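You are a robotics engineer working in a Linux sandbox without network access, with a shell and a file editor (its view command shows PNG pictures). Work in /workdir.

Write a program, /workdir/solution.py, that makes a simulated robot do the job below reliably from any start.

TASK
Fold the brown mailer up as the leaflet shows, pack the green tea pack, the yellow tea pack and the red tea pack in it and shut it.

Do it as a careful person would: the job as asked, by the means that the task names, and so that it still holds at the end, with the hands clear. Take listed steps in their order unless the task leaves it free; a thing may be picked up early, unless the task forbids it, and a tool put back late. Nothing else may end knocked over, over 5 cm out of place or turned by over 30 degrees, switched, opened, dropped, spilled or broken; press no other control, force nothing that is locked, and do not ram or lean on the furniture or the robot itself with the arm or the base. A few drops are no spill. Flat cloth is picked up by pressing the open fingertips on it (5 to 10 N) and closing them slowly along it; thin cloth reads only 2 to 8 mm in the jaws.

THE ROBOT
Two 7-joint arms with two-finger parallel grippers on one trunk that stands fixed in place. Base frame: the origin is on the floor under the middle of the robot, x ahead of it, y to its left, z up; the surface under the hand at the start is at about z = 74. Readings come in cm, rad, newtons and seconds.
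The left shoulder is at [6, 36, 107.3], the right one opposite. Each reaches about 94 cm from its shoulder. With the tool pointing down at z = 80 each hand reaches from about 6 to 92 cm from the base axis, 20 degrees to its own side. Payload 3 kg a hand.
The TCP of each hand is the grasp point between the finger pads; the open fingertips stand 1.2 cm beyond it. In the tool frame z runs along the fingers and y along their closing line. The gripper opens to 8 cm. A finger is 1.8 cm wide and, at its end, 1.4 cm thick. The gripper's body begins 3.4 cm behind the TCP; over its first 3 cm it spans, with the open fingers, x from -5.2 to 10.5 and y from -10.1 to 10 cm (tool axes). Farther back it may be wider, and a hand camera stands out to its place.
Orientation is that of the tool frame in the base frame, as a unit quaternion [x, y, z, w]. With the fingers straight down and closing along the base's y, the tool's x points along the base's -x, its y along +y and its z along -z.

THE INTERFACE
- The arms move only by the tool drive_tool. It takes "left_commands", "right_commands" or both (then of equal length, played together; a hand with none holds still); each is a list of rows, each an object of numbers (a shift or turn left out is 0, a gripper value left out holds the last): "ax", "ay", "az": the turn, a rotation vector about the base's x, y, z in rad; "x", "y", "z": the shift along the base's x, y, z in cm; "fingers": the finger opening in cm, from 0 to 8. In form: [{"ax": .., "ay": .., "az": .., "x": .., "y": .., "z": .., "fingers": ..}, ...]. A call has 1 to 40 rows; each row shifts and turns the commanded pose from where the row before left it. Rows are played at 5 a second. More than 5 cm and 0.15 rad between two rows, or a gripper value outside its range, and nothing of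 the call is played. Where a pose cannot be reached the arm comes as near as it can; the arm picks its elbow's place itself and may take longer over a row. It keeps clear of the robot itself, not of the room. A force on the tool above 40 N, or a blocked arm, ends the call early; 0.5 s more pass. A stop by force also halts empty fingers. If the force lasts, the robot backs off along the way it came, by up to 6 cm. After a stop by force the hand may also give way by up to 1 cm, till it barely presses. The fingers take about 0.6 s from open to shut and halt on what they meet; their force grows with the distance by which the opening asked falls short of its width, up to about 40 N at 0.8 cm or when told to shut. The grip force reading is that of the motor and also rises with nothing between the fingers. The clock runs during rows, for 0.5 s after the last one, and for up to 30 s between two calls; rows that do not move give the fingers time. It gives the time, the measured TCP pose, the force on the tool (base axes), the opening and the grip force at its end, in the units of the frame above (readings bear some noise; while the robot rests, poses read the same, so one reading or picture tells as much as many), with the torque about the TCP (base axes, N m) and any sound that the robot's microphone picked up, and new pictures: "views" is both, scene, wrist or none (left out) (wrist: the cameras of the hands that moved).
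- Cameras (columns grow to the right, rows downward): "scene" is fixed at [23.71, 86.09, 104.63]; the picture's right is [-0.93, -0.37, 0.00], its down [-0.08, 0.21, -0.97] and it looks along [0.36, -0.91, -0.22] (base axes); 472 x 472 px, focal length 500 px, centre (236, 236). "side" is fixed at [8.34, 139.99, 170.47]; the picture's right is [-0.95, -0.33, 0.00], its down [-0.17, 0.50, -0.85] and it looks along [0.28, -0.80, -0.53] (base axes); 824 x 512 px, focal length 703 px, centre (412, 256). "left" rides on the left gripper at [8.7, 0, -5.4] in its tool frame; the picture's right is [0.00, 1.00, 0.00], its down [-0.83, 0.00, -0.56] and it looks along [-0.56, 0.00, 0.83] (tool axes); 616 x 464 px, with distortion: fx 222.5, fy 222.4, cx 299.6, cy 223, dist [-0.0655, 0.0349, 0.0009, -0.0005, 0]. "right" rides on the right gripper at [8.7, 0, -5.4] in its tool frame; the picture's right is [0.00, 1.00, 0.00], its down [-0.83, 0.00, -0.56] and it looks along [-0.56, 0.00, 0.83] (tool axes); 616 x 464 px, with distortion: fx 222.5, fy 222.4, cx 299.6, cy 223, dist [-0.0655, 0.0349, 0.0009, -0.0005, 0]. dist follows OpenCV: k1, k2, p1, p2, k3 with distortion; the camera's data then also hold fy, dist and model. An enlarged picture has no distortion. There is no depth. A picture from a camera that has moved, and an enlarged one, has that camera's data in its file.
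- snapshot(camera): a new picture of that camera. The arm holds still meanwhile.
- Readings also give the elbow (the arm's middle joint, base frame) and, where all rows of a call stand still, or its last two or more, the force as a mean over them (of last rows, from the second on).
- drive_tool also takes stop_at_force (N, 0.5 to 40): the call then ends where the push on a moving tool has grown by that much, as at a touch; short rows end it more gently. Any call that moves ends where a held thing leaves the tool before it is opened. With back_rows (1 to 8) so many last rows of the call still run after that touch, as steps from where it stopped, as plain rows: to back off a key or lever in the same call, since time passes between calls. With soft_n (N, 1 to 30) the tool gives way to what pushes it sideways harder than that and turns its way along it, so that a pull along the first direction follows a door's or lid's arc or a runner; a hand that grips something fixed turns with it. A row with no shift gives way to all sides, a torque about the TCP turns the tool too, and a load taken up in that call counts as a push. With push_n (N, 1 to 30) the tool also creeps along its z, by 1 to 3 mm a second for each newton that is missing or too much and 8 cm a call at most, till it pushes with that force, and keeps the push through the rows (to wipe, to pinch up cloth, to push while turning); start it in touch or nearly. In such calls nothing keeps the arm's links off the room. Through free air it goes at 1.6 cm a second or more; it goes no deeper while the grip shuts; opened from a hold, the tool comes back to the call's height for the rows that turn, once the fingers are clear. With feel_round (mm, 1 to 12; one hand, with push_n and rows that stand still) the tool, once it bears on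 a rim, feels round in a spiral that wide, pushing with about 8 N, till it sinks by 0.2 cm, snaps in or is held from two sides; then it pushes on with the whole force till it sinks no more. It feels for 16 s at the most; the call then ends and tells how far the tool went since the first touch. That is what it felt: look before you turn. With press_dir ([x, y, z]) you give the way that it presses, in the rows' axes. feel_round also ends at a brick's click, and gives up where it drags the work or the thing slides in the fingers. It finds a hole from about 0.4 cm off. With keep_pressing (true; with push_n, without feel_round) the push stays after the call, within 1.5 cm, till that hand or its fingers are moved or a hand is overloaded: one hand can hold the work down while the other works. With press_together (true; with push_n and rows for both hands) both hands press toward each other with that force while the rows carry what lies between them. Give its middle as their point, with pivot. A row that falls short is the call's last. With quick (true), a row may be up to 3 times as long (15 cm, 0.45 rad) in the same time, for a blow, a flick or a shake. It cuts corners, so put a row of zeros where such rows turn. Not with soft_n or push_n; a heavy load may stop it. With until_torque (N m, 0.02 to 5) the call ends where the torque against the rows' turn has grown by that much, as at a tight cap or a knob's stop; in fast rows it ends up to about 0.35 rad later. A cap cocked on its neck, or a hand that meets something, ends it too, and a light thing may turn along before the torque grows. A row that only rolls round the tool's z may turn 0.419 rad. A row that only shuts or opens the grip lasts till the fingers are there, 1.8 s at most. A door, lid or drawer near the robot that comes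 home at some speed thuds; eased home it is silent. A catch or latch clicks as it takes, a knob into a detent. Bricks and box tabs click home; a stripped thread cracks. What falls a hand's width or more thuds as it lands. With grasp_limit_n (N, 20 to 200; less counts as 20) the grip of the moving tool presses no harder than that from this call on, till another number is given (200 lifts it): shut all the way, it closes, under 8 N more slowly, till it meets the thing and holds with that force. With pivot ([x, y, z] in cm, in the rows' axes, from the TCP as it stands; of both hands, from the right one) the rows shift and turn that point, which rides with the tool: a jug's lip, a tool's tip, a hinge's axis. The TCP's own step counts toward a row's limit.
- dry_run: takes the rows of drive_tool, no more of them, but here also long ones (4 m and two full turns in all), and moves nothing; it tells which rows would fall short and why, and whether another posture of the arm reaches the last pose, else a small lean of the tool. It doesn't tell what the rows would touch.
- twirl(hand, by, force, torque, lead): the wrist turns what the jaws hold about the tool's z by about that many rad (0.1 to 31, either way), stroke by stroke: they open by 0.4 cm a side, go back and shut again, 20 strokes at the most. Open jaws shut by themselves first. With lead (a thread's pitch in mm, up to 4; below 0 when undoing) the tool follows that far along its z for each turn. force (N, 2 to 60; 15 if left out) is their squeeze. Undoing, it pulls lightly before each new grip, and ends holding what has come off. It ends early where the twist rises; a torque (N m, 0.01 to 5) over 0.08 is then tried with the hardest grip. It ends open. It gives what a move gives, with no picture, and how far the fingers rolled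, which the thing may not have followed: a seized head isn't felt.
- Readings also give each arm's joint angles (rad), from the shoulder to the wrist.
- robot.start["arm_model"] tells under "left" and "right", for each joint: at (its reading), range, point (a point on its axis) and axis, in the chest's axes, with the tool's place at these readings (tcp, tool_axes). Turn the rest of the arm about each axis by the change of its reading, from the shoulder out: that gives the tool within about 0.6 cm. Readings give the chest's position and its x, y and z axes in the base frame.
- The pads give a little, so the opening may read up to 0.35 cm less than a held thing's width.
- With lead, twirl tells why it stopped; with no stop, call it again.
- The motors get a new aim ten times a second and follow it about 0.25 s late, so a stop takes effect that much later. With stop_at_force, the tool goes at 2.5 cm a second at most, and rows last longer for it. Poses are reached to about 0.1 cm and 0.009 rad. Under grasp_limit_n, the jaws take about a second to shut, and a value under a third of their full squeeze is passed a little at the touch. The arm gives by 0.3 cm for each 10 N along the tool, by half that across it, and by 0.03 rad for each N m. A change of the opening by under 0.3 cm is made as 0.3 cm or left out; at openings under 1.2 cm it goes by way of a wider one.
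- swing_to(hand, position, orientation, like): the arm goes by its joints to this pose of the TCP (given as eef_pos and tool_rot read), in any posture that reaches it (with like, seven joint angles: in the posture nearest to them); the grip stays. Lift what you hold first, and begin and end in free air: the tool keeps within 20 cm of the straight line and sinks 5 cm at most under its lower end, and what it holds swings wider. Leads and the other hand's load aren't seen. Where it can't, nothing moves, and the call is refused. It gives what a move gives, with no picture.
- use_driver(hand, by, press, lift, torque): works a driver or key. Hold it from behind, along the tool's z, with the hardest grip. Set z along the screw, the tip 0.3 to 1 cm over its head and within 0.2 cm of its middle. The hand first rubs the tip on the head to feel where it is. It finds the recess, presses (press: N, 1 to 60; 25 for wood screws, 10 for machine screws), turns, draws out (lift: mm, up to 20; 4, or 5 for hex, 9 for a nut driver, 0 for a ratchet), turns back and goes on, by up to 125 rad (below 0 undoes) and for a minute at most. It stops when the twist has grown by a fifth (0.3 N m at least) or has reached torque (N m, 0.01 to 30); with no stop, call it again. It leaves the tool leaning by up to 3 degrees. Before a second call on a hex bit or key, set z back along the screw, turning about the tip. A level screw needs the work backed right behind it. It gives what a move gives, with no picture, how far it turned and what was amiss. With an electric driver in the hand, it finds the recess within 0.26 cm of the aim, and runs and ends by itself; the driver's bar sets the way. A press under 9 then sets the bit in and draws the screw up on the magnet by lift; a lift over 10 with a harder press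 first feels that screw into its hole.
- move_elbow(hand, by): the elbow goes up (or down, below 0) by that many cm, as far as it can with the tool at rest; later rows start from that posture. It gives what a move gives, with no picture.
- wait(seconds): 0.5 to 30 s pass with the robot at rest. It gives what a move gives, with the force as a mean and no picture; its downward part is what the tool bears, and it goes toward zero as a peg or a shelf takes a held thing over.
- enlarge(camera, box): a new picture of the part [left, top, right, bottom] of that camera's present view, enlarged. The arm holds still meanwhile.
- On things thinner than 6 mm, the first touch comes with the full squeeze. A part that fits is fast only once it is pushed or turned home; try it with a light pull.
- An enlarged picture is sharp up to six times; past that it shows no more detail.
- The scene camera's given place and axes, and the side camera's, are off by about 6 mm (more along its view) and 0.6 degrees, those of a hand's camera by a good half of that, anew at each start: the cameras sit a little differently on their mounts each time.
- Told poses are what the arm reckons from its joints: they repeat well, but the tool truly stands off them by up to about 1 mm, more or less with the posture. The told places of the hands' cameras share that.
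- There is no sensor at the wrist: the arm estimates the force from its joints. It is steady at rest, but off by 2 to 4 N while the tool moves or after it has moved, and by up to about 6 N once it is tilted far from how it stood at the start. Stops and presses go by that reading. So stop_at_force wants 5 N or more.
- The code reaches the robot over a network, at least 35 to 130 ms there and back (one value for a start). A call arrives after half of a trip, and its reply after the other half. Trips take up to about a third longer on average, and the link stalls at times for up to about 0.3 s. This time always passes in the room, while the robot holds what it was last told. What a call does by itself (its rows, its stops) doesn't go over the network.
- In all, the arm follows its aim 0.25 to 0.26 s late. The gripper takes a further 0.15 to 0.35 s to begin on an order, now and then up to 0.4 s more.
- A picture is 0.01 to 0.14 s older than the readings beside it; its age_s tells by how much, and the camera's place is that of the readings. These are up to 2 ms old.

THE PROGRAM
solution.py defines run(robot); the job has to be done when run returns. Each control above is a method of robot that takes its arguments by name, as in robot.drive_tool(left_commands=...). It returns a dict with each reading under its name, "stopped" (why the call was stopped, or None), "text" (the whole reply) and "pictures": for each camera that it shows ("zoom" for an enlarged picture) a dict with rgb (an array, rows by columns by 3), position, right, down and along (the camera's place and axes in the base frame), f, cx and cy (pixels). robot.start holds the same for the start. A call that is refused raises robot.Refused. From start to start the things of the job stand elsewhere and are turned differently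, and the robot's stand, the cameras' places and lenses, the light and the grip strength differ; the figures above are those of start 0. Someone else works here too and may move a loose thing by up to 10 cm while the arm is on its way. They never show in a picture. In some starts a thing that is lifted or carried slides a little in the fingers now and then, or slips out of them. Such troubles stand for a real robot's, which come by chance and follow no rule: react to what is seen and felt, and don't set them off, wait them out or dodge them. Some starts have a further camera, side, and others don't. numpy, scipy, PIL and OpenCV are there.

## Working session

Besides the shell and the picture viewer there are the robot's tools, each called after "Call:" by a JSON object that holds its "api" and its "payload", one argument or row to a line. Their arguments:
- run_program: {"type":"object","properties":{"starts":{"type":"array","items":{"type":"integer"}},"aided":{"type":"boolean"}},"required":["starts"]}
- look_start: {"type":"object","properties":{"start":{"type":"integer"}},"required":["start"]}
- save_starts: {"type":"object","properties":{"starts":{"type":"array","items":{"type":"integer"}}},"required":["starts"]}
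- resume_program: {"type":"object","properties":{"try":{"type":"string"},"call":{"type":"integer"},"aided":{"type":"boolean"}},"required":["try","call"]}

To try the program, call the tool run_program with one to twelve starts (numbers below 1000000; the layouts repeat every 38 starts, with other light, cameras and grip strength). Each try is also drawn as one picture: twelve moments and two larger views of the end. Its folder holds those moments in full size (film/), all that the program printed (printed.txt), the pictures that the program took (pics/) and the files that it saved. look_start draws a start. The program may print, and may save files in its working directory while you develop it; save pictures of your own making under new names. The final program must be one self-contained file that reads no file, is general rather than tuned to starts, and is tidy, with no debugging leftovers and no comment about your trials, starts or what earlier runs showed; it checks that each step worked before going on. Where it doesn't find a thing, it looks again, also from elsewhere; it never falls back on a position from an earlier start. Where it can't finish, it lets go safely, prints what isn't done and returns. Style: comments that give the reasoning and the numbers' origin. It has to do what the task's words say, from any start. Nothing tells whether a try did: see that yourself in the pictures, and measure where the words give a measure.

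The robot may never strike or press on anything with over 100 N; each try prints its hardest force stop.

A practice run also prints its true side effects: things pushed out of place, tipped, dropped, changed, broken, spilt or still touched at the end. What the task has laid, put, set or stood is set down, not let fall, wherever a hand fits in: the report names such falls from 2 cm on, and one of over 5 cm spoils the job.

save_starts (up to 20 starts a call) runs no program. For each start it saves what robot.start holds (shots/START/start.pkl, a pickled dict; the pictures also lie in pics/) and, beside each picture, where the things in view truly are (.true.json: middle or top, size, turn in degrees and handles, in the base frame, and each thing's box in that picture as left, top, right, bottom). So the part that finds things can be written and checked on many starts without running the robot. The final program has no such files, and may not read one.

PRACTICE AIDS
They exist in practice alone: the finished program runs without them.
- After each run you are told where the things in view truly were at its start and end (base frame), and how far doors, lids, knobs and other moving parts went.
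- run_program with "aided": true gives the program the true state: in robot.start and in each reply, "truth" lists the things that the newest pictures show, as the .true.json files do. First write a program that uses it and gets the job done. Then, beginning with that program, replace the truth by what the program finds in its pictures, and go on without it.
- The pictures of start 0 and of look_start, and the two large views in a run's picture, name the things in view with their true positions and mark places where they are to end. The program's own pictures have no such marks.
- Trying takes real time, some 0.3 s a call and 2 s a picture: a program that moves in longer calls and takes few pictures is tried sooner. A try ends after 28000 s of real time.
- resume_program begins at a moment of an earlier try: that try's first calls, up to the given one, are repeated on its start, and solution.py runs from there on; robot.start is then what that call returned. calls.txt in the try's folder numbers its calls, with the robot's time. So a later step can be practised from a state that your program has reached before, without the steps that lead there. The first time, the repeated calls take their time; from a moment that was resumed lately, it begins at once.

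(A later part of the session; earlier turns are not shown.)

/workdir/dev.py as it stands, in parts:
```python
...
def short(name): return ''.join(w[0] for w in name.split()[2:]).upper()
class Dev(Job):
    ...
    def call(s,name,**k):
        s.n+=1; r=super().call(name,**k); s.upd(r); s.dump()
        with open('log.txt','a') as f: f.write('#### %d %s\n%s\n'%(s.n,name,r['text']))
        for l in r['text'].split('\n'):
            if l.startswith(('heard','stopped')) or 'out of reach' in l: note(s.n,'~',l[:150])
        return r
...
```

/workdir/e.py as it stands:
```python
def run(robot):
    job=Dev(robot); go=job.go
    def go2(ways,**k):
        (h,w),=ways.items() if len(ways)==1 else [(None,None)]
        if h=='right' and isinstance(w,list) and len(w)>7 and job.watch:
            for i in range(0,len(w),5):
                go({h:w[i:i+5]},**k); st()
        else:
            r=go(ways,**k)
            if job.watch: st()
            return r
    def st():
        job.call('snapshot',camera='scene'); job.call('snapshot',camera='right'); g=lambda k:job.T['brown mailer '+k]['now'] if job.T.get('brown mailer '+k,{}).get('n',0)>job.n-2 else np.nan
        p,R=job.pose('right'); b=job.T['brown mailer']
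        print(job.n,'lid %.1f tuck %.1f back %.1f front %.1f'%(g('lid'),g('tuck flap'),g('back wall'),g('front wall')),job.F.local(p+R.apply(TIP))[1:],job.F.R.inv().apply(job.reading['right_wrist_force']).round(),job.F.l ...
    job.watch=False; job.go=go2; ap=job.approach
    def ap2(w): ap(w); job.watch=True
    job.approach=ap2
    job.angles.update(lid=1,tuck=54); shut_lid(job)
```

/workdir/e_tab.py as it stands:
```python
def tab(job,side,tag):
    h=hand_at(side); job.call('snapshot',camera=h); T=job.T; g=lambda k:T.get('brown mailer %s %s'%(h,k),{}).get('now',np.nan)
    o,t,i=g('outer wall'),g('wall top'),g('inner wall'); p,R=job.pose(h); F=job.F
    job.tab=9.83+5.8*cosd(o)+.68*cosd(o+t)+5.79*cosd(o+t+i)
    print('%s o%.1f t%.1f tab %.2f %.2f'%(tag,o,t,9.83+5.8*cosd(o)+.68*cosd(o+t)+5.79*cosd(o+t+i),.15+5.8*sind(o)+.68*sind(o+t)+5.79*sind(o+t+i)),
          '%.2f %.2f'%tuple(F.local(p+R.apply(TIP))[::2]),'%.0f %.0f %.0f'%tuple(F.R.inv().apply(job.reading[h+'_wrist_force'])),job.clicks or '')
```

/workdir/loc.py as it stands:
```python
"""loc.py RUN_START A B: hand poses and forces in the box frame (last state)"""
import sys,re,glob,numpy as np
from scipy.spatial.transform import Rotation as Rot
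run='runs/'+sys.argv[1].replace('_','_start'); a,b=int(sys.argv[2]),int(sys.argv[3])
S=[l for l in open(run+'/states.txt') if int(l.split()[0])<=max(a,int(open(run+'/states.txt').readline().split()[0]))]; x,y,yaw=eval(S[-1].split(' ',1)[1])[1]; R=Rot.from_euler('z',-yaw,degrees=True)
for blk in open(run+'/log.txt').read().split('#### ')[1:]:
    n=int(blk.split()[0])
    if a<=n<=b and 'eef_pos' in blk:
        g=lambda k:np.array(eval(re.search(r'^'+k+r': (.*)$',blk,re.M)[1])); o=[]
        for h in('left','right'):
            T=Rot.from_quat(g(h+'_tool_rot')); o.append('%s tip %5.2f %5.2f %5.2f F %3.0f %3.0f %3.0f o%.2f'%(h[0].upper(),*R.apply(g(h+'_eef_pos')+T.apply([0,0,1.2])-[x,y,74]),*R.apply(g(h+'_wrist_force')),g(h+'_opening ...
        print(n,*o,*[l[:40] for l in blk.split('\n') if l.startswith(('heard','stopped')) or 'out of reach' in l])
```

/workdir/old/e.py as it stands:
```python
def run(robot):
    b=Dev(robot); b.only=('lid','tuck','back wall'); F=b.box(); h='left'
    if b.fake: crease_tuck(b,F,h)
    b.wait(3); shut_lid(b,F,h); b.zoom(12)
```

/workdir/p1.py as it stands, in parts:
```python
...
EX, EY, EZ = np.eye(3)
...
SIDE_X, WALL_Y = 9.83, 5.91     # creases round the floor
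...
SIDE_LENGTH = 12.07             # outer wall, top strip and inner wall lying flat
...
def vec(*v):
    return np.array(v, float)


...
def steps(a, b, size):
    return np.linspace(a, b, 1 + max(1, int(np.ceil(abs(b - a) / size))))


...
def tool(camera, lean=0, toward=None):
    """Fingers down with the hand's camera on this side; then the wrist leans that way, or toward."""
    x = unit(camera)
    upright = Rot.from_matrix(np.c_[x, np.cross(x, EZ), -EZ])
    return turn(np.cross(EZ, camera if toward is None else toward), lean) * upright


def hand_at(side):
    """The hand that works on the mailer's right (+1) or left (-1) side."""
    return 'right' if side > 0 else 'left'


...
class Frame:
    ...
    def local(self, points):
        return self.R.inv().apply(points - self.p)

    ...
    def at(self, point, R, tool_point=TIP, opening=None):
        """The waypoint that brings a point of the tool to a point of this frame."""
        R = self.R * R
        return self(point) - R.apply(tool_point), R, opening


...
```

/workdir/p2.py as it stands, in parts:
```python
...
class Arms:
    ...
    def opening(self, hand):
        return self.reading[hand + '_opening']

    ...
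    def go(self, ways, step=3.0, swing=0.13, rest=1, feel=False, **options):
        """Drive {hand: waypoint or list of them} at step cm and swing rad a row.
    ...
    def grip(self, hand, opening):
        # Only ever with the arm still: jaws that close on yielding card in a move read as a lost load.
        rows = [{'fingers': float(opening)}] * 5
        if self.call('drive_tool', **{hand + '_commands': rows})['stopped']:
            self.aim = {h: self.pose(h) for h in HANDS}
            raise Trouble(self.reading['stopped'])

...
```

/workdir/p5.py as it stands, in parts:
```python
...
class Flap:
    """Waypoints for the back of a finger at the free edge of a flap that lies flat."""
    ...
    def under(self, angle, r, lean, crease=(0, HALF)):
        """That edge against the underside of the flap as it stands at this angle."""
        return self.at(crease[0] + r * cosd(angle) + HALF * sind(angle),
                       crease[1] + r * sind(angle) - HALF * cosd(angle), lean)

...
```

```bash
cd /workdir && python loc.py 084_38 221 228; echo; python loc.py 084_38 270 300; echo; python loc.py 084_38 323 334
```

```text
221 L tip -8.75 -5.65  1.59 F  -0  -1   7 o0.28 R tip  9.64 -0.39  2.71 F  -0   1   2 o5.99
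222 L tip -8.60 -5.68  1.64 F   1   3   8 o0.28 R tip  9.63 -0.45  2.60 F  -2  -0   0 o3.02
223 L tip -8.62 -5.68  1.61 F   1   3   7 o0.28 R tip  9.85 -0.34  2.07 F  -3   2   2 o3.02
224 L tip -8.26 -5.70  1.67 F   8   4   7 o0.28 R tip 11.21 -0.55  2.24 F -13  -3  -2 o3.19
225 L tip -8.30 -5.68  1.48 F   9   3   0 o0.28 R tip 11.12 -0.47  1.69 F  -7  -6  20 o3.05
226 L tip -8.54 -5.61  1.48 F   1   1   0 o0.28 R tip 10.77 -0.41  1.47 F  -0  -0   2 o3.00 heard: click, click stopped in row 12 (right hand): the forc
227 L tip -8.54 -5.63  1.51 F   0   1   2 o0.28 R tip  9.97 -0.49  2.50 F  -1  -0  -1 o2.97
228 L tip -8.52 -5.64  1.51 F  -0   1   2 o0.28 R tip  9.91 -0.47  2.51 F  -1  -0  -2 o5.99

270 L tip -14.76 -0.67  9.88 F  -1   1   1 o5.99 R tip  6.99 -5.94  2.72 F   0   1  -1 o0.28
272 L tip -9.43 -0.65  6.20 F  -1   1   3 o5.99 R tip  6.99 -5.94  2.70 F   1   1  -0 o0.28
273 L tip -9.63 -0.61  2.73 F  -0  -1   3 o6.02 R tip  6.94 -5.92  2.70 F  -2   2  -0 o0.28
274 L tip -9.44 -0.71  2.68 F   5  -2   0 o3.11 R tip  6.80 -5.93  2.78 F  -6   2   0 o0.28
275 L tip -9.44 -0.60  2.49 F   7  -0   9 o3.19 R tip  6.77 -5.94  2.74 F  -8   2   0 o0.28
276 L tip -10.37 -0.91  2.51 F  26  -6   6 o3.39 R tip  6.10 -5.91  2.82 F -27   5   0 o0.28
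277 L tip -10.21 -0.66  2.05 F  21  -4  25 o3.36 R tip  6.13 -5.89  2.74 F -25   5   0 o0.28
278 L tip -9.91 -0.60  1.47 F  14  -2  30 o3.25 R tip  6.26 -5.92  2.73 F -22   5   0 o0.28
279 L tip -9.81 -0.66  2.56 F   3  -0   1 o3.05 R tip  6.84 -5.91  2.79 F  -6   1   1 o0.28
280 L tip -9.65 -0.62  2.09 F   2   1   4 o3.02 R tip  6.94 -5.95  2.72 F  -4   1   0 o0.28
281 L tip -10.84 -0.77  2.23 F  14  -3   2 o3.22 R tip  6.46 -5.94  2.78 F -15   4   0 o0.28
282 L tip -10.74 -0.63  1.67 F   6  -1  20 o3.14 R tip  6.63 -5.93  2.73 F -11   3  -0 o0.28
283 L tip -10.58 -0.54  1.69 F   2   2   2 o3.02 R tip  6.68 -5.94  2.74 F  -2   1  -2 o0.28 stopped in row 14 (left hand): the force
284 L tip -9.98 -0.52  2.51 F  -1   1   2 o2.97 R tip  6.72 -5.96  2.72 F  -0   1  -2 o0.28
285 L tip -9.73 -0.53  1.91 F  -1  -0   1 o2.97 R tip  6.71 -5.96  2.72 F  -0   0  -1 o0.28
286 L tip -11.03 -0.66  2.14 F   8  -1   1 o3.14 R tip  6.37 -5.90  2.74 F  -8   1  -2 o0.28
287 L tip -10.90 -0.46  1.68 F   5  -2  18 o3.08 R tip  6.48 -5.91  2.71 F  -7   1  -2 o0.28
288 L tip -10.50 -0.27  1.69 F   0   1   1 o3.02 R tip  6.68 -5.89  2.71 F  -3   0  -2 o0.28 stopped in row 17 (left hand): the force
289 L tip -10.07 -0.52  2.52 F  -2   1   1 o2.97 R tip  6.61 -5.86  2.72 F  -2  -1  -3 o0.28
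290 L tip -9.76 -0.52  1.92 F  -3   1   1 o2.97 R tip  6.61 -5.85  2.72 F  -2  -1  -2 o0.28
291 L tip -11.07 -0.66  2.16 F   7  -0  -0 o3.14 R tip  6.31 -5.84  2.76 F -10   2  -2 o0.28
292 L tip -10.94 -0.49  1.67 F   4  -1  18 o3.05 R tip  6.40 -5.86  2.71 F  -8   2  -3 o0.28
293 L tip -10.63 -0.43  1.66 F  -0   2   2 o3.02 R tip  6.53 -5.84  2.73 F  -2   2  -2 o0.28 stopped in row 15 (left hand): the force
294 L tip -10.07 -0.44  2.52 F  -2   1   0 o2.97 R tip  6.53 -5.86  2.72 F  -1  -0  -2 o0.28
295 L tip -9.77 -0.48  1.91 F  -2  -1   1 o2.97 R tip  6.52 -5.85  2.73 F  -2  -1  -2 o0.28
296 L tip -11.16 -0.56  2.15 F   7  -1   1 o3.11 R tip  6.20 -5.79  2.73 F -11   2  -2 o0.28
297 L tip -11.02 -0.41  1.66 F   3  -4  19 o3.02 R tip  6.31 -5.79  2.70 F  -9   2  -2 o0.28
298 L tip -10.94 -0.31  1.66 F  -0   2   4 o3.02 R tip  6.34 -5.77  2.72 F  -3   1  -3 o0.28 stopped in row 13 (left hand): the force
299 L tip -10.00 -0.50  2.52 F  -1   1   0 o2.97 R tip  6.33 -5.80  2.70 F  -2  -0  -1 o0.28
300 L tip -10.02 -0.56  8.51 F  -2   0   0 o2.97 R tip  6.31 -5.79  2.71 F  -3  -1  -1 o0.28

324 L tip -9.32 -0.60  6.09 F  -1   1   1 o5.99 R tip  7.04 -5.88  2.80 F  -2   2  -1 o0.28
325 L tip -9.55 -0.58  2.60 F   0   0   1 o5.99 R tip  7.04 -5.88  2.80 F  -1   1  -0 o0.28
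326 L tip -9.55 -0.59  2.60 F   0   0   1 o3.00 R tip  7.04 -5.88  2.80 F  -0   1  -0 o0.28
327 L tip -9.75 -0.57  1.99 F  -1  -1   1 o3.00 R tip  7.03 -5.88  2.80 F  -1   1  -0 o0.28
328 L tip -11.17 -0.67  2.30 F  11  -2   1 o3.19 R tip  6.64 -5.83  2.88 F -12   3  -1 o0.28
329 L tip -11.02 -0.54  1.56 F   8  -2  12 o3.14 R tip  6.76 -5.87  2.83 F  -9   2  -1 o0.28 heard: click, click
330 L tip -10.76 -0.49  1.45 F  -0  -6  31 o3.00 R tip  6.85 -5.86  2.81 F  -7   3  -1 o0.28
331 L tip -10.09 -0.48  2.53 F  -4   2  -0 o3.00 R tip  7.05 -5.89  2.81 F  -1   1  -1 o0.28
332 L tip -10.09 -0.48  2.53 F  -3   1  -0 o5.99 R tip  7.05 -5.89  2.81 F  -1   1  -1 o0.28
333 L tip -10.09 -0.48  2.53 F  -4   2  -0 o5.99 R tip  7.05 -5.89  2.81 F  -1   1  -1 o2.97
334 L tip -10.06 -0.51 25.20 F  -2   1   1 o5.99 R tip  7.01 -5.88 25.43 F   0   3  -0 o2.97
```

```bash
cd /workdir && cat e_show.py; python loc.py 084_38 249 273; cat e_tab.py > e.py; cat >> e.py <<'E'
def run(robot):
    job=Dev(robot)
    tab(job,-1,'273')
    print({short(n):t['now'] for n,t in job.T.items() if 'now' in t})
    for n,t in job.T.items():
        if 'left' in n or n=='brown mailer': print(n,job.F.local(vec(*t['centre'])),t.get('tilt'))
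    r=job.call('snapshot',camera='scene')
    job.call('snapshot',camera='right')
E
./mk res 084_start38 273 e.py
```

```text
def show(job,tag,keys=('back wall','left back ear','right back ear','right front ear','right outer wall','right wall top','right inner wall')):
    for c in ('scene','left','right'): job.call('snapshot',camera=c)
    g=lambda k:job.T.get('brown mailer '+k,{}); F=job.F; L=Frame(job.pose('left')[0],job.pose('left')[1]); e=g('left back ear')
    print(tag,*['%s=%.0f'%(short('a b '+k),g(k)['now']) for k in keys if g(k).get('n',0)>job.n-3],'| ear in hand',L.local(vec(*e['centre'])).round(1) if e.get('n',0)>job.n-3 else '',
      'box',F.local(vec(*job.T['brown mailer']['centre'])).round(1),'%.0f'%wrap(job.T['brown mailer']['yaw']-F.yaw),*[F.R.inv().apply(job.reading[h+'_wrist_force']).round() for h in HANDS])
249 L tip -15.44 -2.66  2.52 F   0  -0   0 o5.99 R tip  6.97 -5.92  2.75 F  -0  -0  -0 o0.28
250 L tip -15.45 -2.66 25.42 F  -1   0   1 o5.99 R tip  6.97 -5.93  2.75 F  -1  -1  -0 o0.28
251 L tip -26.97 -0.53 25.36 F   0   0  -1 o5.99 R tip  6.97 -5.93  2.75 F  -0  -0  -1 o0.28
252 L tip -27.01 -0.52  1.14 F  -1   0   1 o5.99 R tip  6.98 -5.92  2.76 F   0  -1  -0 o0.28
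253 L tip -26.94 -0.51  0.17 F  -1   0   4 o5.99 R tip  6.98 -5.93  2.76 F   1  -1  -1 o0.28
254 L tip -26.91 -0.45  0.17 F  -1   1  -0 o5.99 R tip  6.98 -5.93  2.76 F   1  -1  -1 o0.28
255 L tip -26.05 -0.56  0.19 F  -3   0   0 o5.99 R tip  7.00 -5.94  2.76 F   2  -1  -0 o0.28
256 L tip -25.63 -0.52  2.78 F  -5   1   1 o5.96 R tip  7.02 -5.93  2.76 F   4  -1  -1 o0.25
257 L tip -27.03 -0.57  0.30 F  -1   1   1 o5.99 R tip  6.98 -5.93  2.75 F   1  -0  -1 o0.28
258 L tip -25.94 -0.53  0.27 F  -5   0   0 o5.94 R tip  7.04 -5.93  2.72 F   4  -0  -1 o0.28
259 L tip -25.17 -0.56  3.84 F  -5   1   1 o5.94 R tip  7.10 -5.95  2.70 F   5  -1  -1 o0.28
260 L tip -14.67 -0.61  9.88 F  -2   1  -0 o5.99 R tip  6.98 -5.93  2.72 F   0   0  -0 o0.28
262 L tip -27.07 -0.57  1.14 F  -1   0   2 o5.99 R tip  6.98 -5.93  2.73 F   1  -0  -1 o0.28
263 L tip -27.06 -0.55  0.16 F   0  -0   5 o6.02 R tip  6.97 -5.93  2.73 F   2  -0  -1 o0.28
264 L tip -26.96 -0.62  0.15 F  -1  -0   4 o5.99 R tip  6.97 -5.93  2.73 F   1  -0  -1 o0.28
265 L tip -26.09 -0.59  0.18 F  -2   1   0 o5.99 R tip  6.97 -5.93  2.73 F   1  -0  -2 o0.28
266 L tip -25.68 -0.57  2.75 F  -2   1  -1 o5.99 R tip  6.97 -5.93  2.72 F   0   0  -1 o0.28
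267 L tip -27.04 -0.63  0.32 F  -0   1   1 o5.99 R tip  6.97 -5.93  2.72 F   0   1  -1 o0.28
268 L tip -25.93 -0.63  0.26 F  -3   0  -1 o5.99 R tip  7.00 -5.94  2.73 F   1  -0  -2 o0.28
269 L tip -25.07 -0.69  3.76 F  -2   3   1 o5.99 R tip  6.99 -5.94  2.73 F   0  -0  -1 o0.28
270 L tip -14.76 -0.67  9.88 F  -1   1   1 o5.99 R tip  6.99 -5.94  2.72 F   0   1  -1 o0.28
272 L tip -9.43 -0.65  6.20 F  -1   1   3 o5.99 R tip  6.99 -5.94  2.70 F   1   1  -0 o0.28
273 L tip -9.63 -0.61  2.73 F  -0  -1   3 o6.02 R tip  6.94 -5.92  2.70 F  -2   2  -0 o0.28
```

Call:
{"api": "resume_program", "payload": {
  "try": "084_start38",
  "call": 273,
  "aided": true
}}

```text
start 38: the program ran to its end; ended at 561 s after 3 calls; force stops 1, the hardest at 40 N; side effects: parcel front is still touched; parcel left inner is still touched; picture: runs/086_start38/film.png
truly, at the start (base frame, cm): brown mailer middle [56.0, -0.2, 74.1], turned -36.0 degrees; green tea pack middle [53.7, 36.0, 75.5], turned 163.0 degrees; brown mailer inside top [56.2, 0.1, 74.3], turned -36.0 degrees; yellow tea pack middle [65.0, -27.3, 75.5], turned -21.0 degrees; red tea pack middle [50.8, -28.4, 75.5], turned 60.0 degrees; brown mailer left back ear middle [51.3, 13.9, 74.1], turned to 0.0 degrees (shut 90.0, open 0.0); brown mailer left lid wing middle [57.6, 20.4, 74.1], turned to 0.0 degrees (shut 90.0, open 0.0); brown mailer back wall middle [61.2, 6.9, 74.1], turned to -0.0 degrees (shut 90.0, open 0.0); brown mailer lid middle [66.3, 13.9, 74.1], turned to -0.0 degrees (shut 90.0, open 0.0); brown mailer left outer wall middle [45.7, 7.3, 74.1], turned to -0.0 degrees (shut 90.0, open 0.0); brown mailer left wall top middle [43.1, 9.3, 74.1], turned to 0.0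 degrees (shut 90.0, open 0.0); brown mailer right front ear middle [60.6, -14.4, 74.1], turned to -0.0 degrees (shut 90.0, open 0.0); brown mailer left inner wall middle [40.5, 11.1, 74.1], turned to 0.0 degrees (shut 90.0, open 0.0); brown mailer tuck flap middle [71.2, 20.5, 74.1], turned to -0.0 degrees (shut 90.0, open 0.0); brown mailer left front ear middle [41.1, 0.0, 74.1], turned to -0.0 degrees (shut 90.0, open 0.0); brown mailer right inner wall middle [71.4, -11.5, 74.1], turned to 0.0 degrees (shut 90.0, open 0.0)
truly, at the end (base frame, cm): brown mailer middle [50.9, 0.4, 74.2], turned -104.0 degrees; green tea pack middle [52.0, 37.8, 75.5], turned 163.0 degrees; brown mailer inside top [51.3, 0.3, 74.3], turned -104.0 degrees; yellow tea pack middle [67.8, -31.0, 75.5], turned -20.0 degrees; red tea pack middle [47.8, -41.1, 75.5], turned 69.0 degrees; brown mailer left outer wall middle [53.3, 9.9, 77.1], turned to 90.3 degrees (shut 90.0, open 0.0); brown mailer left wall top middle [53.2, 9.6, 79.9], turned to 99.1 degrees (shut 90.0, open 0.0); brown mailer left inner wall middle [52.7, 7.7, 77.5], turned to 46.9 degrees (shut 90.0, open 0.0); brown mailer left front ear middle [50.0, 10.4, 76.9], turned to 90.4 degrees (shut 90.0, open 0.0); brown mailer right front ear middle [45.3, -8.0, 76.9], turned to 89.5 degrees (shut 90.0, open 0.0); brown mailer left back ear middle [56.5, 8.8, 77.0], turned to 90.4 degrees (shut 90.0, open 0.0); brown mailer right inner wall middle [48.6, -8.4, 77.1], turned to 88.4 degrees (shut 90.0, open 0.0); brown mailer right outer wall middle [48.5, -9.1, 77.1], turned to 89.5 degrees (shut 90.0, open 0.0); brown mailer right wall top middle [48.5, -8.8, 80.0], turned to 90.9 degrees (shut 90.0, open 0.0); brown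 mailer front wall middle [45.1, 1.9, 77.0], turned to 89.7 degrees (shut 90.0, open 0.0); brown mailer right back ear middle [51.8, -9.6, 77.0], turned to 89.5 degrees (shut 90.0, open 0.0)
truly, parts that move: brown mailer left back ear turns from 90 (shut) to 0 (open) degrees: 0 at the start, 0 to 157.7 on the way, 90.4 at the end; brown mailer left lid wing turns from 90 (shut) to 0 (open) degrees: 0 at the start, 0 to 0.1 on the way, 0 at the end; brown mailer back wall turns from 90 (shut) to 0 (open) degrees: -0 at the start, -0 to 87.9 on the way, 87.8 at the end; brown mailer lid turns from 90 (shut) to 0 (open) degrees: -0 at the start, -0 to 0.1 on the way, 0.1 at the end; brown mailer left outer wall turns from 90 (shut) to 0 (open) degrees: -0 at the start, -0 to 90.5 on the way, 90.3 at the end; brown mailer left wall top turns from 90 (shut) to 0 (open) degrees: 0 at the start, -0.1 to 99.3 on the way, 99.1 at the end; brown mailer right front ear turns from 90 (shut) to 0 (open) degrees: -0 at the start, -0 to 158.3 on the way, 89.5 at the end; brown mailer left inner wall turns from 90 (shut) to 0 (open) degrees: 0 at the start, -1.6 to 47.1 on the way, 46.9 at the end
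273 o90.4 t99.3 tab 5.93 1.00 -9.64 2.72 -0 -1 3 
{'LOW': 90.4, 'LWT': 99.3, 'LIW': 46.9, 'LFE': 90.5, 'RFE': 89.5, 'LBE': 90.6, 'RIW': 88.4, 'ROW': 89.5, 'RWT': 90.9, 'FW': 89.7, 'RBE': 89.5}
brown mailer [ 0.25 -0.04  0.2 ] 0
brown mailer left outer wall [-9.55 -0.03  3.1 ] None
brown mailer left wall top [-9.24 -0.06  5.9 ] None
brown mailer left inner wall [-7.27 -0.08  3.5 ] None
brown mailer left front ear [-9.23 -3.35  2.9 ] None
brown mailer left back ear [-9.17  3.36  3.  ] None
```

```bash
cd /workdir && cat e_tab.py > e.py; cat >> e.py <<'E'
def run(robot):
    job=Dev(robot); side=-1; hand=hand_at(side); F=job.F
    flap = Flap(F, (side * SIDE_X, -0.5), side, SIDE_LENGTH, opening=6)
    flap.crease[2]=0.12
    job.aim[hand]=flap.under(88,10.7,np.interp(88,(70,90),(22,12)))[:2]
    tab(job,side,'88')
    for a in steps(90,180,8):
        job.go({hand: flap.under(a, 4.4, np.interp(a, (90, 150), (12, 0)), (-0.5, 5.95))},step=1)
        if round(a)%15==0: tab(job,side,'%d'%a)
    for X, z in ((9.23, 4.5), (9.49, 3.2), (9.49, 2.6)):
        job.go({hand: F.at((side * X, -0.5, z), tool(-EY))}, step=0.5); tab(job,side,'z%.1f'%z)
E
./mk res 084_start38 270 e.py; python loc.py 084_40 193 216 | cut -c1-50
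```

```text
193 L tip -15.46 -2.72  2.50 F   2  -0  -0 o5.98 R
194 L tip -15.45 -2.78 25.33 F   2  -1  -0 o5.98 R
195 L tip -26.96 -0.52 25.39 F   1  -1   0 o5.98 R
196 L tip -26.87 -0.54  1.21 F   1   0   1 o5.98 R
197 L tip -26.93 -0.53  0.12 F   1  -0   1 o5.98 R
198 L tip -26.86 -0.49  0.12 F   0  -1   1 o5.98 R
199 L tip -26.02 -0.55  0.13 F  -1   0  -0 o5.92 R
200 L tip -25.65 -0.52  2.75 F  -2  -1   1 o5.92 R
201 L tip -26.93 -0.54  0.22 F   1  -2   1 o5.98 R
202 L tip -25.95 -0.54  0.26 F  -3  -0   1 o5.90 R
203 L tip -25.14 -0.55  3.83 F  -3   1   1 o5.89 R
204 L tip -14.66 -0.54  9.90 F  -0  -1   2 o5.96 R
206 L tip -9.33 -0.56  6.14 F   0  -0   2 o5.98 R 
207 L tip -9.51 -0.54  2.66 F   2  -0   1 o6.01 R 
208 L tip -9.54 -0.55  2.63 F   3  -1   0 o3.08 R 
209 L tip -9.62 -0.51  2.19 F   4  -1   4 o3.08 R 
210 L tip -10.96 -0.58  2.38 F  14  -3   2 o3.35 R
211 L tip -10.84 -0.51  1.54 F   9  -1  12 o3.22 R
212 L tip -10.57 -0.45  1.39 F   2  -6  30 o3.08 R
213 L tip -9.99 -0.47  2.50 F   0  -1  -0 o3.02 R 
214 L tip -9.99 -0.47  2.50 F   0  -1   0 o6.03 R 
215 L tip -9.99 -0.47  2.50 F   0  -1   0 o6.03 R 
216 L tip -10.01 -0.44 25.27 F   1  -1   0 o6.03 R
```

Call:
{"api": "resume_program", "payload": {
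  "try": "084_start38",
  "call": 270,
  "aided": true
}}

```text
start 38: the program ran to its end; ended at 574 s after 27 calls; force stops 1, the hardest at 40 N; side effects: parcel front is still touched; parcel left inner is still touched; picture: runs/087_start38/film.png
truly, at the start (base frame, cm): brown mailer middle [56.0, -0.2, 74.1], turned -36.0 degrees; green tea pack middle [53.7, 36.0, 75.5], turned 163.0 degrees; brown mailer inside top [56.2, 0.1, 74.3], turned -36.0 degrees; yellow tea pack middle [65.0, -27.3, 75.5], turned -21.0 degrees; red tea pack middle [50.8, -28.4, 75.5], turned 60.0 degrees; brown mailer left back ear middle [51.3, 13.9, 74.1], turned to 0.0 degrees (shut 90.0, open 0.0); brown mailer left lid wing middle [57.6, 20.4, 74.1], turned to 0.0 degrees (shut 90.0, open 0.0); brown mailer back wall middle [61.2, 6.9, 74.1], turned to -0.0 degrees (shut 90.0, open 0.0); brown mailer lid middle [66.3, 13.9, 74.1], turned to -0.0 degrees (shut 90.0, open 0.0); brown mailer left outer wall middle [45.7, 7.3, 74.1], turned to -0.0 degrees (shut 90.0, open 0.0); brown mailer left wall top middle [43.1, 9.3, 74.1], turned to 0.0 degrees (shut 90.0, open 0.0); brown mailer right front ear middle [60.6, -14.4, 74.1], turned to -0.0 degrees (shut 90.0, open 0.0); brown mailer left inner wall middle [40.5, 11.1, 74.1], turned to 0.0 degrees (shut 90.0, open 0.0); brown mailer tuck flap middle [71.2, 20.5, 74.1], turned to -0.0 degrees (shut 90.0, open 0.0); brown mailer left front ear middle [41.1, 0.0, 74.1], turned to -0.0 degrees (shut 90.0, open 0.0); brown mailer right inner wall middle [71.4, -11.5, 74.1], turned to 0.0 degrees (shut 90.0, open 0.0)
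truly, at the end (base frame, cm): brown mailer middle [50.9, 0.4, 74.2], turned -104.0 degrees; green tea pack middle [52.0, 37.8, 75.5], turned 163.0 degrees; brown mailer inside top [51.3, 0.3, 74.3], turned -104.0 degrees; yellow tea pack middle [67.8, -31.0, 75.5], turned -20.0 degrees; red tea pack middle [47.8, -41.1, 75.5], turned 69.0 degrees; brown mailer left outer wall middle [53.3, 9.9, 77.1], turned to 90.4 degrees (shut 90.0, open 0.0); brown mailer left wall top middle [53.2, 9.6, 79.9], turned to 99.4 degrees (shut 90.0, open 0.0); brown mailer left inner wall middle [52.7, 7.7, 77.4], turned to 47.4 degrees (shut 90.0, open 0.0); brown mailer left front ear middle [50.0, 10.4, 76.9], turned to 90.0 degrees (shut 90.0, open 0.0); brown mailer right front ear middle [45.3, -8.0, 76.9], turned to 89.5 degrees (shut 90.0, open 0.0); brown mailer left back ear middle [56.5, 8.8, 77.0], turned to 89.9 degrees (shut 90.0, open 0.0); brown mailer right inner wall middle [48.6, -8.5, 77.1], turned to 88.4 degrees (shut 90.0, open 0.0); brown mailer right outer wall middle [48.5, -9.2, 77.1], turned to 89.5 degrees (shut 90.0, open 0.0); brown mailer right wall top middle [48.5, -8.8, 80.0], turned to 90.9 degrees (shut 90.0, open 0.0); brown mailer front wall middle [45.1, 1.9, 77.0], turned to 89.7 degrees (shut 90.0, open 0.0); brown mailer right back ear middle [51.8, -9.7, 77.0], turned to 89.5 degrees (shut 90.0, open 0.0)
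truly, parts that move: brown mailer left back ear turns from 90 (shut) to 0 (open) degrees: 0 at the start, 0 to 157.7 on the way, 89.9 at the end; brown mailer left lid wing turns from 90 (shut) to 0 (open) degrees: 0 at the start, 0 to 0.1 on the way, 0 at the end; brown mailer back wall turns from 90 (shut) to 0 (open) degrees: -0 at the start, -0 to 87.9 on the way, 87.8 at the end; brown mailer lid turns from 90 (shut) to 0 (open) degrees: -0 at the start, -0 to 0.1 on the way, 0.1 at the end; brown mailer left outer wall turns from 90 (shut) to 0 (open) degrees: -0 at the start, -0 to 90.5 on the way, 90.4 at the end; brown mailer left wall top turns from 90 (shut) to 0 (open) degrees: 0 at the start, -0.1 to 99.5 on the way, 99.4 at the end; brown mailer right front ear turns from 90 (shut) to 0 (open) degrees: -0 at the start, -0 to 158.3 on the way, 89.5 at the end; brown mailer left inner wall turns from 90 (shut) to 0 (open) degrees: 0 at the start, -1.6 to 47.4 on the way, 47.4 at the end
88 o73.5 t19.6 tab 10.37 12.08 -14.77 9.89 -1 1 1 
90 o81.1 t17.6 tab 9.15 12.15 -13.81 9.50 -1 1 3 
105 o87.9 t16.6 tab 7.89 12.05 -12.79 9.59 -1 2 1 
120 o90.5 t22.0 tab 6.54 11.54 -11.83 9.42 -3 1 1 
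135 o90.5 t33.6 tab 5.20 10.50 -10.88 8.97 -4 1 0 
150 o90.5 t49.5 tab 4.17 9.15 -10.11 8.35 -3 1 3 
165 o90.5 t64.8 tab 3.54 7.62 -9.65 7.31 -3 -1 2 
180 o90.5 t80.6 tab 3.32 5.94 -9.46 6.18 -2 1 4 
z4.5 o90.5 t99.5 tab 4.16 2.83 -9.42 4.53 -1 -1 5 
z3.2 o90.4 t99.4 tab 5.52 1.30 -9.56 3.17 1 0 4 
z2.6 o90.4 t99.4 tab 5.98 0.97 -9.61 2.64 -0 1 3
```

```bash
cd /workdir && cat e_tab.py; sed -i 's/flap.crease\[2\]=0.12/flap.crease[2]=0.09/' e.py; sed -i 's/^E$//' e.py; cat >> e.py <<'E'
    def pad(X, z): return F.at((side * (X + 1.5), -0.5 - 0.17 * max(0, 1.65 - z), z), tool(-EY))
    job.grip(hand,3); tab(job,side,'grip')
    job.go({hand: pad(8.2, 2)}, step=0.3); tab(job,side,'8.2')
    job.go({hand: pad(9, 2.15)}, step=0.15); tab(job,side,'9')
    job.go({hand: pad(10, 2.3)}, step=0.15, rest=2); tab(job,side,'10')
E
./mk res 084_start40 204 e.py
```

```text
def tab(job,side,tag):
    h=hand_at(side); job.call('snapshot',camera=h); T=job.T; g=lambda k:T.get('brown mailer %s %s'%(h,k),{}).get('now',np.nan)
    o,t,i=g('outer wall'),g('wall top'),g('inner wall'); p,R=job.pose(h); F=job.F
    job.tab=9.83+5.8*cosd(o)+.68*cosd(o+t)+5.79*cosd(o+t+i)
    print('%s o%.1f t%.1f tab %.2f %.2f'%(tag,o,t,9.83+5.8*cosd(o)+.68*cosd(o+t)+5.79*cosd(o+t+i),.15+5.8*sind(o)+.68*sind(o+t)+5.79*sind(o+t+i)),
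          '%.2f %.2f'%tuple(F.local(p+R.apply(TIP))[::2]),'%.0f %.0f %.0f'%tuple(F.R.inv().apply(job.reading[h+'_wrist_force'])),job.clicks or '')
```

Call:
{"api": "resume_program", "payload": {
  "try": "084_start40",
  "call": 204,
  "aided": true
}}

```text
start 40: the program ran to its end; ended at 454 s after 35 calls; force stops 0; side effects: parcel front is still touched; parcel left inner is still touched; picture: runs/088_start40/film.png
truly, at the start (base frame, cm): brown mailer middle [57.8, -6.9, 74.1], turned -73.0 degrees; green tea pack middle [75.3, 31.0, 75.5], turned -166.0 degrees; brown mailer inside top [58.2, -6.7, 74.3], turned -73.0 degrees; yellow tea pack middle [55.8, -36.3, 75.5], turned -166.0 degrees; red tea pack middle [66.4, -42.2, 75.5], turned -144.0 degrees; brown mailer left inner wall middle [52.3, 11.5, 74.1], turned to 0.0 degrees (shut 90.0, open 0.0); brown mailer left wall top middle [53.2, 8.5, 74.1], turned to 0.0 degrees (shut 90.0, open 0.0); brown mailer left outer wall middle [54.1, 5.4, 74.1], turned to -0.0 degrees (shut 90.0, open 0.0); brown mailer left back ear middle [62.6, 7.2, 74.1], turned to 0.0 degrees (shut 90.0, open 0.0); brown mailer right inner wall middle [63.3, -25.2, 74.1], turned to 0.0 degrees (shut 90.0, open 0.0); brown mailer right wall top middle [62.4, -22.2, 74.1], turned to 0.0 degrees (shut 90.0, open 0.0); brown mailer right front ear middle [52.9, -20.9, 74.1], turned to -0.0 degrees (shut 90.0, open 0.0); brown mailer left front ear middle [46.0, 2.3, 74.1], turned to -0.0 degrees (shut 90.0, open 0.0); brown mailer right outer wall middle [61.4, -19.1, 74.1], turned to -0.0 degrees (shut 90.0, open 0.0); brown mailer left lid wing middle [71.5, 8.6, 74.1], turned to 0.0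 degrees (shut 90.0, open 0.0); brown mailer back wall middle [66.2, -4.3, 74.1], turned to -0.0 degrees (shut 90.0, open 0.0)
truly, at the end (base frame, cm): brown mailer middle [51.5, 0.7, 74.2], turned -104.0 degrees; green tea pack middle [75.3, 31.0, 75.5], turned -166.0 degrees; brown mailer inside top [51.9, 0.6, 74.4], turned -104.0 degrees; yellow tea pack middle [55.8, -36.3, 75.5], turned -166.0 degrees; red tea pack middle [66.4, -42.2, 75.5], turned -144.0 degrees; brown mailer left outer wall middle [53.9, 10.3, 77.1], turned to 89.9 degrees (shut 90.0, open 0.0); brown mailer left inner wall middle [53.7, 9.7, 77.4], turned to 109.4 degrees (shut 90.0, open 0.0); brown mailer left wall top middle [53.8, 9.9, 80.1], turned to 70.7 degrees (shut 90.0, open 0.0); brown mailer left front ear middle [50.6, 10.8, 77.1], turned to 89.6 degrees (shut 90.0, open 0.0); brown mailer right front ear middle [46.1, -7.7, 77.1], turned to 89.5 degrees (shut 90.0, open 0.0); brown mailer left back ear middle [57.2, 9.1, 77.1], turned to 89.6 degrees (shut 90.0, open 0.0); brown mailer right inner wall middle [49.4, -8.2, 77.2], turned to 90.1 degrees (shut 90.0, open 0.0); brown mailer right outer wall middle [49.2, -8.9, 77.1], turned to 89.5 degrees (shut 90.0, open 0.0); brown mailer right wall top middle [49.3, -8.5, 80.0], turned to 89.1 degrees (shut 90.0, open 0.0); brown mailer front wall middle [45.8, 2.1, 77.1], turned to 89.1 degrees (shut 90.0, open 0.0); brown mailer right back ear middle [52.6, -9.3, 77.1], turned to 89.5 degrees (shut 90.0, open 0.0)
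truly, parts that move: brown mailer left inner wall turns from 90 (shut) to 0 (open) degrees: 0 at the start, 0 to 109.4 on the way, 109.4 at the end; brown mailer left wall top turns from 90 (shut) to 0 (open) degrees: 0 at the start, 0 to 93.4 on the way, 70.7 at the end; brown mailer left outer wall turns from 90 (shut) to 0 (open) degrees: -0 at the start, -0 to 89.9 on the way, 89.9 at the end; brown mailer left back ear turns from 90 (shut) to 0 (open) degrees: 0 at the start, 0 to 157.6 on the way, 89.6 at the end; brown mailer right inner wall turns from 90 (shut) to 0 (open) degrees: 0 at the start, -1 to 110.9 on the way, 90.1 at the end; brown mailer right wall top turns from 90 (shut) to 0 (open) degrees: 0 at the start, -0.1 to 90.3 on the way, 89.1 at the end; brown mailer right front ear turns from 90 (shut) to 0 (open) degrees: -0 at the start, -0 to 156.8 on the way, 89.5 at the end; brown mailer left front ear turns from 90 (shut) to 0 (open) degrees: -0 at the start, -4.1 to 156.8 on the way, 89.6 at the end
88 o59.6 t41.7 tab 10.35 11.14 -14.66 9.90 -0 -1 2 
90 o60.0 t50.4 tab 9.36 10.68 -13.75 9.49 0 -1 2 
105 o65.8 t52.5 tab 8.22 10.52 -12.70 9.60 1 -1 2 
120 o70.8 t56.3 tab 7.04 10.06 -11.59 9.44 1 -2 2 
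135 o72.9 t63.8 tab 6.18 9.30 -10.78 8.98 0 -1 2 
150 o75.5 t71.6 tab 5.37 8.36 -9.99 8.29 1 -0 2 
165 o75.6 t82.7 tab 4.97 7.19 -9.57 7.23 1 -1 1 
180 o76.1 t93.4 tab 4.77 6.01 -9.33 6.12 1 -1 2 
z4.5 o79.8 t55.8 tab 5.07 4.02 -9.29 4.74 -0 -3 8 
z3.2 o86.0 t61.8 tab 5.78 2.00 -9.49 3.10 3 -1 2 
z2.6 o87.0 t71.8 tab 6.06 1.53 -9.47 2.56 1 -1 2 
grip o88.8 t81.1 tab 7.72 0.49 -9.54 2.51 2 -1 1 
8.2 o88.9 t82.4 tab 7.84 0.44 -9.59 2.14 5 -1 5 
9 o88.9 t81.3 tab 7.91 0.44 -10.06 2.17 12 -3 3 
10 o89.9 t70.7 tab 9.20 0.39 -11.01 2.29 15 -3 0
```

```bash
cd /workdir && cat e_tab.py > e.py; cat >> e.py <<'E'
def run(robot):
    job=Dev(robot); side=-1; hand=hand_at(side); F=job.F
    def pad(X, z): return F.at((side * (X + 1.5), -0.5 - 0.17 * max(0, 1.65 - z), z), tool(-EY))
    job.grip(hand,3); tab(job,side,'grip')
    for X,z in ((8.2,2.6),(8.6,2.75),(9,2.9),(9.5,3.05),(10,3.2),(10,2.3),(9.8,1.7),(9.8,1),(9.25,.85),(9.25,.5),(9.25,.15)):
        job.go({hand: pad(X,z)}, step=0.12, feel=True); tab(job,side,'%.1f,%.1f'%(X,z))
E
./mk res 084_start38 273 e.py
```

```text
(no output)
```

Call:
{"api": "resume_program", "payload": {
  "try": "084_start38",
  "call": 273,
  "aided": true
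}}

```text
start 38: the program ran to its end; ended at 583 s after 24 calls; force stops 0; side effects: parcel front is still touched; parcel left inner is still touched; parcel left roll is still touched; picture: runs/089_start38/film.png
truly, at the start (base frame, cm): brown mailer middle [56.0, -0.2, 74.1], turned -36.0 degrees; green tea pack middle [53.7, 36.0, 75.5], turned 163.0 degrees; brown mailer inside top [56.2, 0.1, 74.3], turned -36.0 degrees; yellow tea pack middle [65.0, -27.3, 75.5], turned -21.0 degrees; red tea pack middle [50.8, -28.4, 75.5], turned 60.0 degrees; brown mailer left back ear middle [51.3, 13.9, 74.1], turned to 0.0 degrees (shut 90.0, open 0.0); brown mailer left lid wing middle [57.6, 20.4, 74.1], turned to 0.0 degrees (shut 90.0, open 0.0); brown mailer back wall middle [61.2, 6.9, 74.1], turned to -0.0 degrees (shut 90.0, open 0.0); brown mailer lid middle [66.3, 13.9, 74.1], turned to -0.0 degrees (shut 90.0, open 0.0); brown mailer left outer wall middle [45.7, 7.3, 74.1], turned to -0.0 degrees (shut 90.0, open 0.0); brown mailer left wall top middle [43.1, 9.3, 74.1], turned to 0.0 degrees (shut 90.0, open 0.0); brown mailer right front ear middle [60.6, -14.4, 74.1], turned to -0.0 degrees (shut 90.0, open 0.0); brown mailer left inner wall middle [40.5, 11.1, 74.1], turned to 0.0 degrees (shut 90.0, open 0.0); brown mailer tuck flap middle [71.2, 20.5, 74.1], turned to -0.0 degrees (shut 90.0, open 0.0); brown mailer left front ear middle [41.1, 0.0, 74.1], turned to -0.0 degrees (shut 90.0, open 0.0); brown mailer right inner wall middle [71.4, -11.5, 74.1], turned to 0.0 degrees (shut 90.0, open 0.0)
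truly, at the end (base frame, cm): brown mailer middle [50.9, 1.1, 74.2], turned -103.0 degrees; green tea pack middle [52.0, 37.8, 75.5], turned 163.0 degrees; yellow tea pack middle [67.8, -31.0, 75.5], turned -20.0 degrees; red tea pack middle [47.8, -41.1, 75.5], turned 69.0 degrees; brown mailer left outer wall middle [53.1, 10.7, 77.1], turned to 88.9 degrees (shut 90.0, open 0.0); brown mailer left inner wall middle [52.8, 9.5, 77.3], turned to 89.2 degrees (shut 90.0, open 0.0); brown mailer left front ear middle [49.8, 11.1, 77.0], turned to 89.4 degrees (shut 90.0, open 0.0); brown mailer left wall top middle [53.1, 10.5, 80.0], turned to 79.4 degrees (shut 90.0, open 0.0); brown mailer right inner wall middle [48.9, -7.8, 77.1], turned to 88.5 degrees (shut 90.0, open 0.0); brown mailer right outer wall middle [48.8, -8.5, 77.1], turned to 89.5 degrees (shut 90.0, open 0.0); brown mailer right wall top middle [48.8, -8.2, 80.0], turned to 90.8 degrees (shut 90.0, open 0.0); brown mailer front wall middle [45.1, 2.4, 77.0], turned to 88.8 degrees (shut 90.0, open 0.0); brown mailer right back ear middle [52.1, -8.9, 77.0], turned to 89.5 degrees (shut 90.0, open 0.0); brown mailer left lid wing middle [59.5, 10.3, 85.8], turned to 0.0 degrees (shut 90.0, open 0.0); brown mailer back wall middle [56.8, -0.2, 77.1], turned to 87.8 degrees (shut 90.0, open 0.0); brown mailer lid middle [57.1, -0.3, 85.7], turned to 0.1 degrees (shut 90.0, open 0.0)
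truly, parts that move: brown mailer left back ear turns from 90 (shut) to 0 (open) degrees: 0 at the start, 0 to 90.6 on the way, 89.4 at the end; brown mailer left lid wing turns from 90 (shut) to 0 (open) degrees: 0 at the start, 0 to 0 on the way, 0 at the end; brown mailer back wall turns from 90 (shut) to 0 (open) degrees: -0 at the start, -0 to 87.8 on the way, 87.8 at the end; brown mailer lid turns from 90 (shut) to 0 (open) degrees: -0 at the start, -0 to 0.1 on the way, 0.1 at the end; brown mailer left outer wall turns from 90 (shut) to 0 (open) degrees: -0 at the start, -0 to 90.4 on the way, 88.9 at the end; brown mailer left wall top turns from 90 (shut) to 0 (open) degrees: 0 at the start, 0 to 99.3 on the way, 79.4 at the end; brown mailer right front ear turns from 90 (shut) to 0 (open) degrees: -0 at the start, -0 to -0 on the way, -0 at the end; brown mailer left inner wall turns from 90 (shut) to 0 (open) degrees: 0 at the start, 0 to 89.2 on the way, 89.2 at the end
grip o89.0 t97.8 tab 7.21 0.45 -9.45 2.69 5 -2 0 
8.2,2.6 o89.0 t97.9 tab 7.22 0.45 -9.46 2.67 5 -2 3 
8.6,2.8 o89.0 t97.7 tab 7.21 0.45 -9.67 2.69 9 -3 2 
9.0,2.9 o89.0 t97.3 tab 7.24 0.45 -9.93 2.87 13 -3 1 
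9.5,3.0 o89.0 t96.1 tab 7.27 0.45 -10.13 2.96 19 -3 -0 
10.0,3.2 o89.0 t94.3 tab 7.33 0.45 -10.42 3.12 22 -3 0 
10.0,2.3 o88.9 t81.1 tab 7.93 0.43 -10.59 2.78 17 -7 14 
9.8,1.7 o88.9 t80.7 tab 7.96 0.43 -10.48 2.37 16 -3 16 
9.8,1.0 o88.9 t80.1 tab 7.98 0.43 -10.40 1.80 17 0 18 
9.2,0.8 o88.9 t79.6 tab 8.01 0.43 -10.21 1.57 9 -0 19 
9.2,0.5 o88.9 t79.5 tab 8.02 0.43 -10.20 1.57 9 -3 26 
9.2,0.1 o88.9 t79.4 tab 8.02 0.43 -10.19 1.56 7 -3 35
```

```bash
cd /workdir && cat e_tab.py > e.py; cat >> e.py <<'E'
def run(robot):
    job=Dev(robot); side=-1; hand=hand_at(side); F=job.F
    def pad(X, z): return F.at((side * (X + 1.5), -0.5 - 0.17 * max(0, 1.65 - z), z), tool(-EY))
    job.go({hand:pad(7.6,2.3)},step=.3); tab(job,side,'c')
    for g in (3,2,1.2,0.7,3):
        job.grip(hand,g); tab(job,side,'grip %.1f %.2f %.0f'%(g,job.opening(hand),job.reading[hand+'_finger_force']))
    for X,z in ((8.2,2),(9,2.15),(10,2.3),(9.8,1.7),(9.8,1),(9.25,.85),(9.25,.5),(9.25,.15)):
        job.go({hand: pad(X,z)}, step=0.12, feel=True); tab(job,side,'%.1f,%.1f'%(X,z))
E
./mk res 084_start38 273 e.py
```

```text
(no output)
```

Call:
{"api": "resume_program", "payload": {
  "try": "084_start38",
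  "call": 273,
  "aided": true
}}

```text
start 38: the program ran to its end; ended at 590 s after 28 calls; force stops 0; side effects: parcel front is still touched; parcel left inner is still touched; parcel left roll is still touched; picture: runs/090_start38/film.png
truly, at the start (base frame, cm): brown mailer middle [56.0, -0.2, 74.1], turned -36.0 degrees; green tea pack middle [53.7, 36.0, 75.5], turned 163.0 degrees; brown mailer inside top [56.2, 0.1, 74.3], turned -36.0 degrees; yellow tea pack middle [65.0, -27.3, 75.5], turned -21.0 degrees; red tea pack middle [50.8, -28.4, 75.5], turned 60.0 degrees; brown mailer left back ear middle [51.3, 13.9, 74.1], turned to 0.0 degrees (shut 90.0, open 0.0); brown mailer left lid wing middle [57.6, 20.4, 74.1], turned to 0.0 degrees (shut 90.0, open 0.0); brown mailer back wall middle [61.2, 6.9, 74.1], turned to -0.0 degrees (shut 90.0, open 0.0); brown mailer lid middle [66.3, 13.9, 74.1], turned to -0.0 degrees (shut 90.0, open 0.0); brown mailer left outer wall middle [45.7, 7.3, 74.1], turned to -0.0 degrees (shut 90.0, open 0.0); brown mailer left wall top middle [43.1, 9.3, 74.1], turned to 0.0 degrees (shut 90.0, open 0.0); brown mailer right front ear middle [60.6, -14.4, 74.1], turned to -0.0 degrees (shut 90.0, open 0.0); brown mailer left inner wall middle [40.5, 11.1, 74.1], turned to 0.0 degrees (shut 90.0, open 0.0); brown mailer tuck flap middle [71.2, 20.5, 74.1], turned to -0.0 degrees (shut 90.0, open 0.0); brown mailer left front ear middle [41.1, 0.0, 74.1], turned to -0.0 degrees (shut 90.0, open 0.0); brown mailer right inner wall middle [71.4, -11.5, 74.1], turned to 0.0 degrees (shut 90.0, open 0.0)
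truly, at the end (base frame, cm): brown mailer middle [50.9, 0.7, 74.2], turned -104.0 degrees; green tea pack middle [52.0, 37.8, 75.5], turned 163.0 degrees; yellow tea pack middle [67.8, -31.0, 75.5], turned -20.0 degrees; red tea pack middle [47.8, -41.1, 75.5], turned 69.0 degrees; brown mailer left outer wall middle [53.2, 10.2, 77.1], turned to 90.4 degrees (shut 90.0, open 0.0); brown mailer left inner wall middle [53.0, 9.6, 77.1], turned to 90.3 degrees (shut 90.0, open 0.0); brown mailer left front ear middle [49.9, 10.7, 76.9], turned to 90.0 degrees (shut 90.0, open 0.0); brown mailer left wall top middle [53.1, 9.9, 79.9], turned to 90.2 degrees (shut 90.0, open 0.0); brown mailer left back ear middle [56.3, 9.1, 76.9], turned to 90.0 degrees (shut 90.0, open 0.0); brown mailer right inner wall middle [48.8, -8.2, 77.1], turned to 88.5 degrees (shut 90.0, open 0.0); brown mailer right outer wall middle [48.6, -8.9, 77.1], turned to 89.5 degrees (shut 90.0, open 0.0); brown mailer right wall top middle [48.7, -8.6, 80.0], turned to 90.8 degrees (shut 90.0, open 0.0); brown mailer front wall middle [45.1, 2.1, 77.0], turned to 89.5 degrees (shut 90.0, open 0.0); brown mailer right back ear middle [51.9, -9.3, 77.0], turned to 89.5 degrees (shut 90.0, open 0.0); brown mailer left lid wing middle [59.3, 9.8, 85.8], turned to 0.0 degrees (shut 90.0, open 0.0); brown mailer back wall middle [56.7, -0.7, 77.1], turned to 89.3 degrees (shut 90.0, open 0.0)
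truly, parts that move: brown mailer left back ear turns from 90 (shut) to 0 (open) degrees: 0 at the start, 0 to 90.6 on the way, 90 at the end; brown mailer left lid wing turns from 90 (shut) to 0 (open) degrees: 0 at the start, 0 to 0 on the way, 0 at the end; brown mailer back wall turns from 90 (shut) to 0 (open) degrees: -0 at the start, -0 to 89.3 on the way, 89.3 at the end; brown mailer lid turns from 90 (shut) to 0 (open) degrees: -0 at the start, -0 to -0 on the way, -0 at the end; brown mailer left outer wall turns from 90 (shut) to 0 (open) degrees: -0 at the start, -0 to 90.4 on the way, 90.4 at the end; brown mailer left wall top turns from 90 (shut) to 0 (open) degrees: 0 at the start, 0 to 99.3 on the way, 90.2 at the end; brown mailer right front ear turns from 90 (shut) to 0 (open) degrees: -0 at the start, -0 to -0 on the way, -0 at the end; brown mailer left inner wall turns from 90 (shut) to 0 (open) degrees: 0 at the start, 0 to 107.8 on the way, 90.3 at the end
c o90.2 t98.8 tab 5.69 1.19 -9.07 2.29 -1 1 2 
grip 3.0 3.05 1 o89.9 t98.8 tab 7.06 0.45 -8.99 2.26 2 1 1 
grip 2.0 2.21 9 o89.0 t95.4 tab 7.28 0.45 -8.88 2.29 4 -2 3 
grip 1.2 1.43 11 o89.7 t73.0 tab 8.37 0.42 -9.07 2.47 2 -0 3 
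grip 0.7 0.92 10 o90.1 t72.3 tab 9.19 0.37 -9.21 2.47 -3 -1 6 
grip 3.0 3.02 0 o89.6 t78.5 tab 9.08 0.30 -9.21 2.48 -1 0 1 
8.2,2.0 o89.6 t79.0 tab 9.08 0.30 -9.67 1.98 -1 -1 0 
9.0,2.1 o89.7 t80.6 tab 9.18 0.27 -10.41 2.04 1 1 -1 2
10.0,2.3 o89.6 t80.7 tab 9.20 0.27 -11.01 2.23 14 -1 1 2
9.8,1.7 o89.7 t80.7 tab 9.20 0.27 -10.89 1.92 12 -3 7 2
9.8,1.0 o89.7 t80.8 tab 9.19 0.27 -10.83 1.54 9 -3 13 2
9.2,0.8 o90.0 t88.4 tab 9.20 0.18 -10.59 1.46 0 -2 16 2
9.2,0.5 o90.2 t89.3 tab 9.20 0.17 -10.55 1.45 -0 -2 21 2
9.2,0.1 o90.4 t90.2 tab 9.20 0.15 -10.52 1.45 -1 -5 29 2
```

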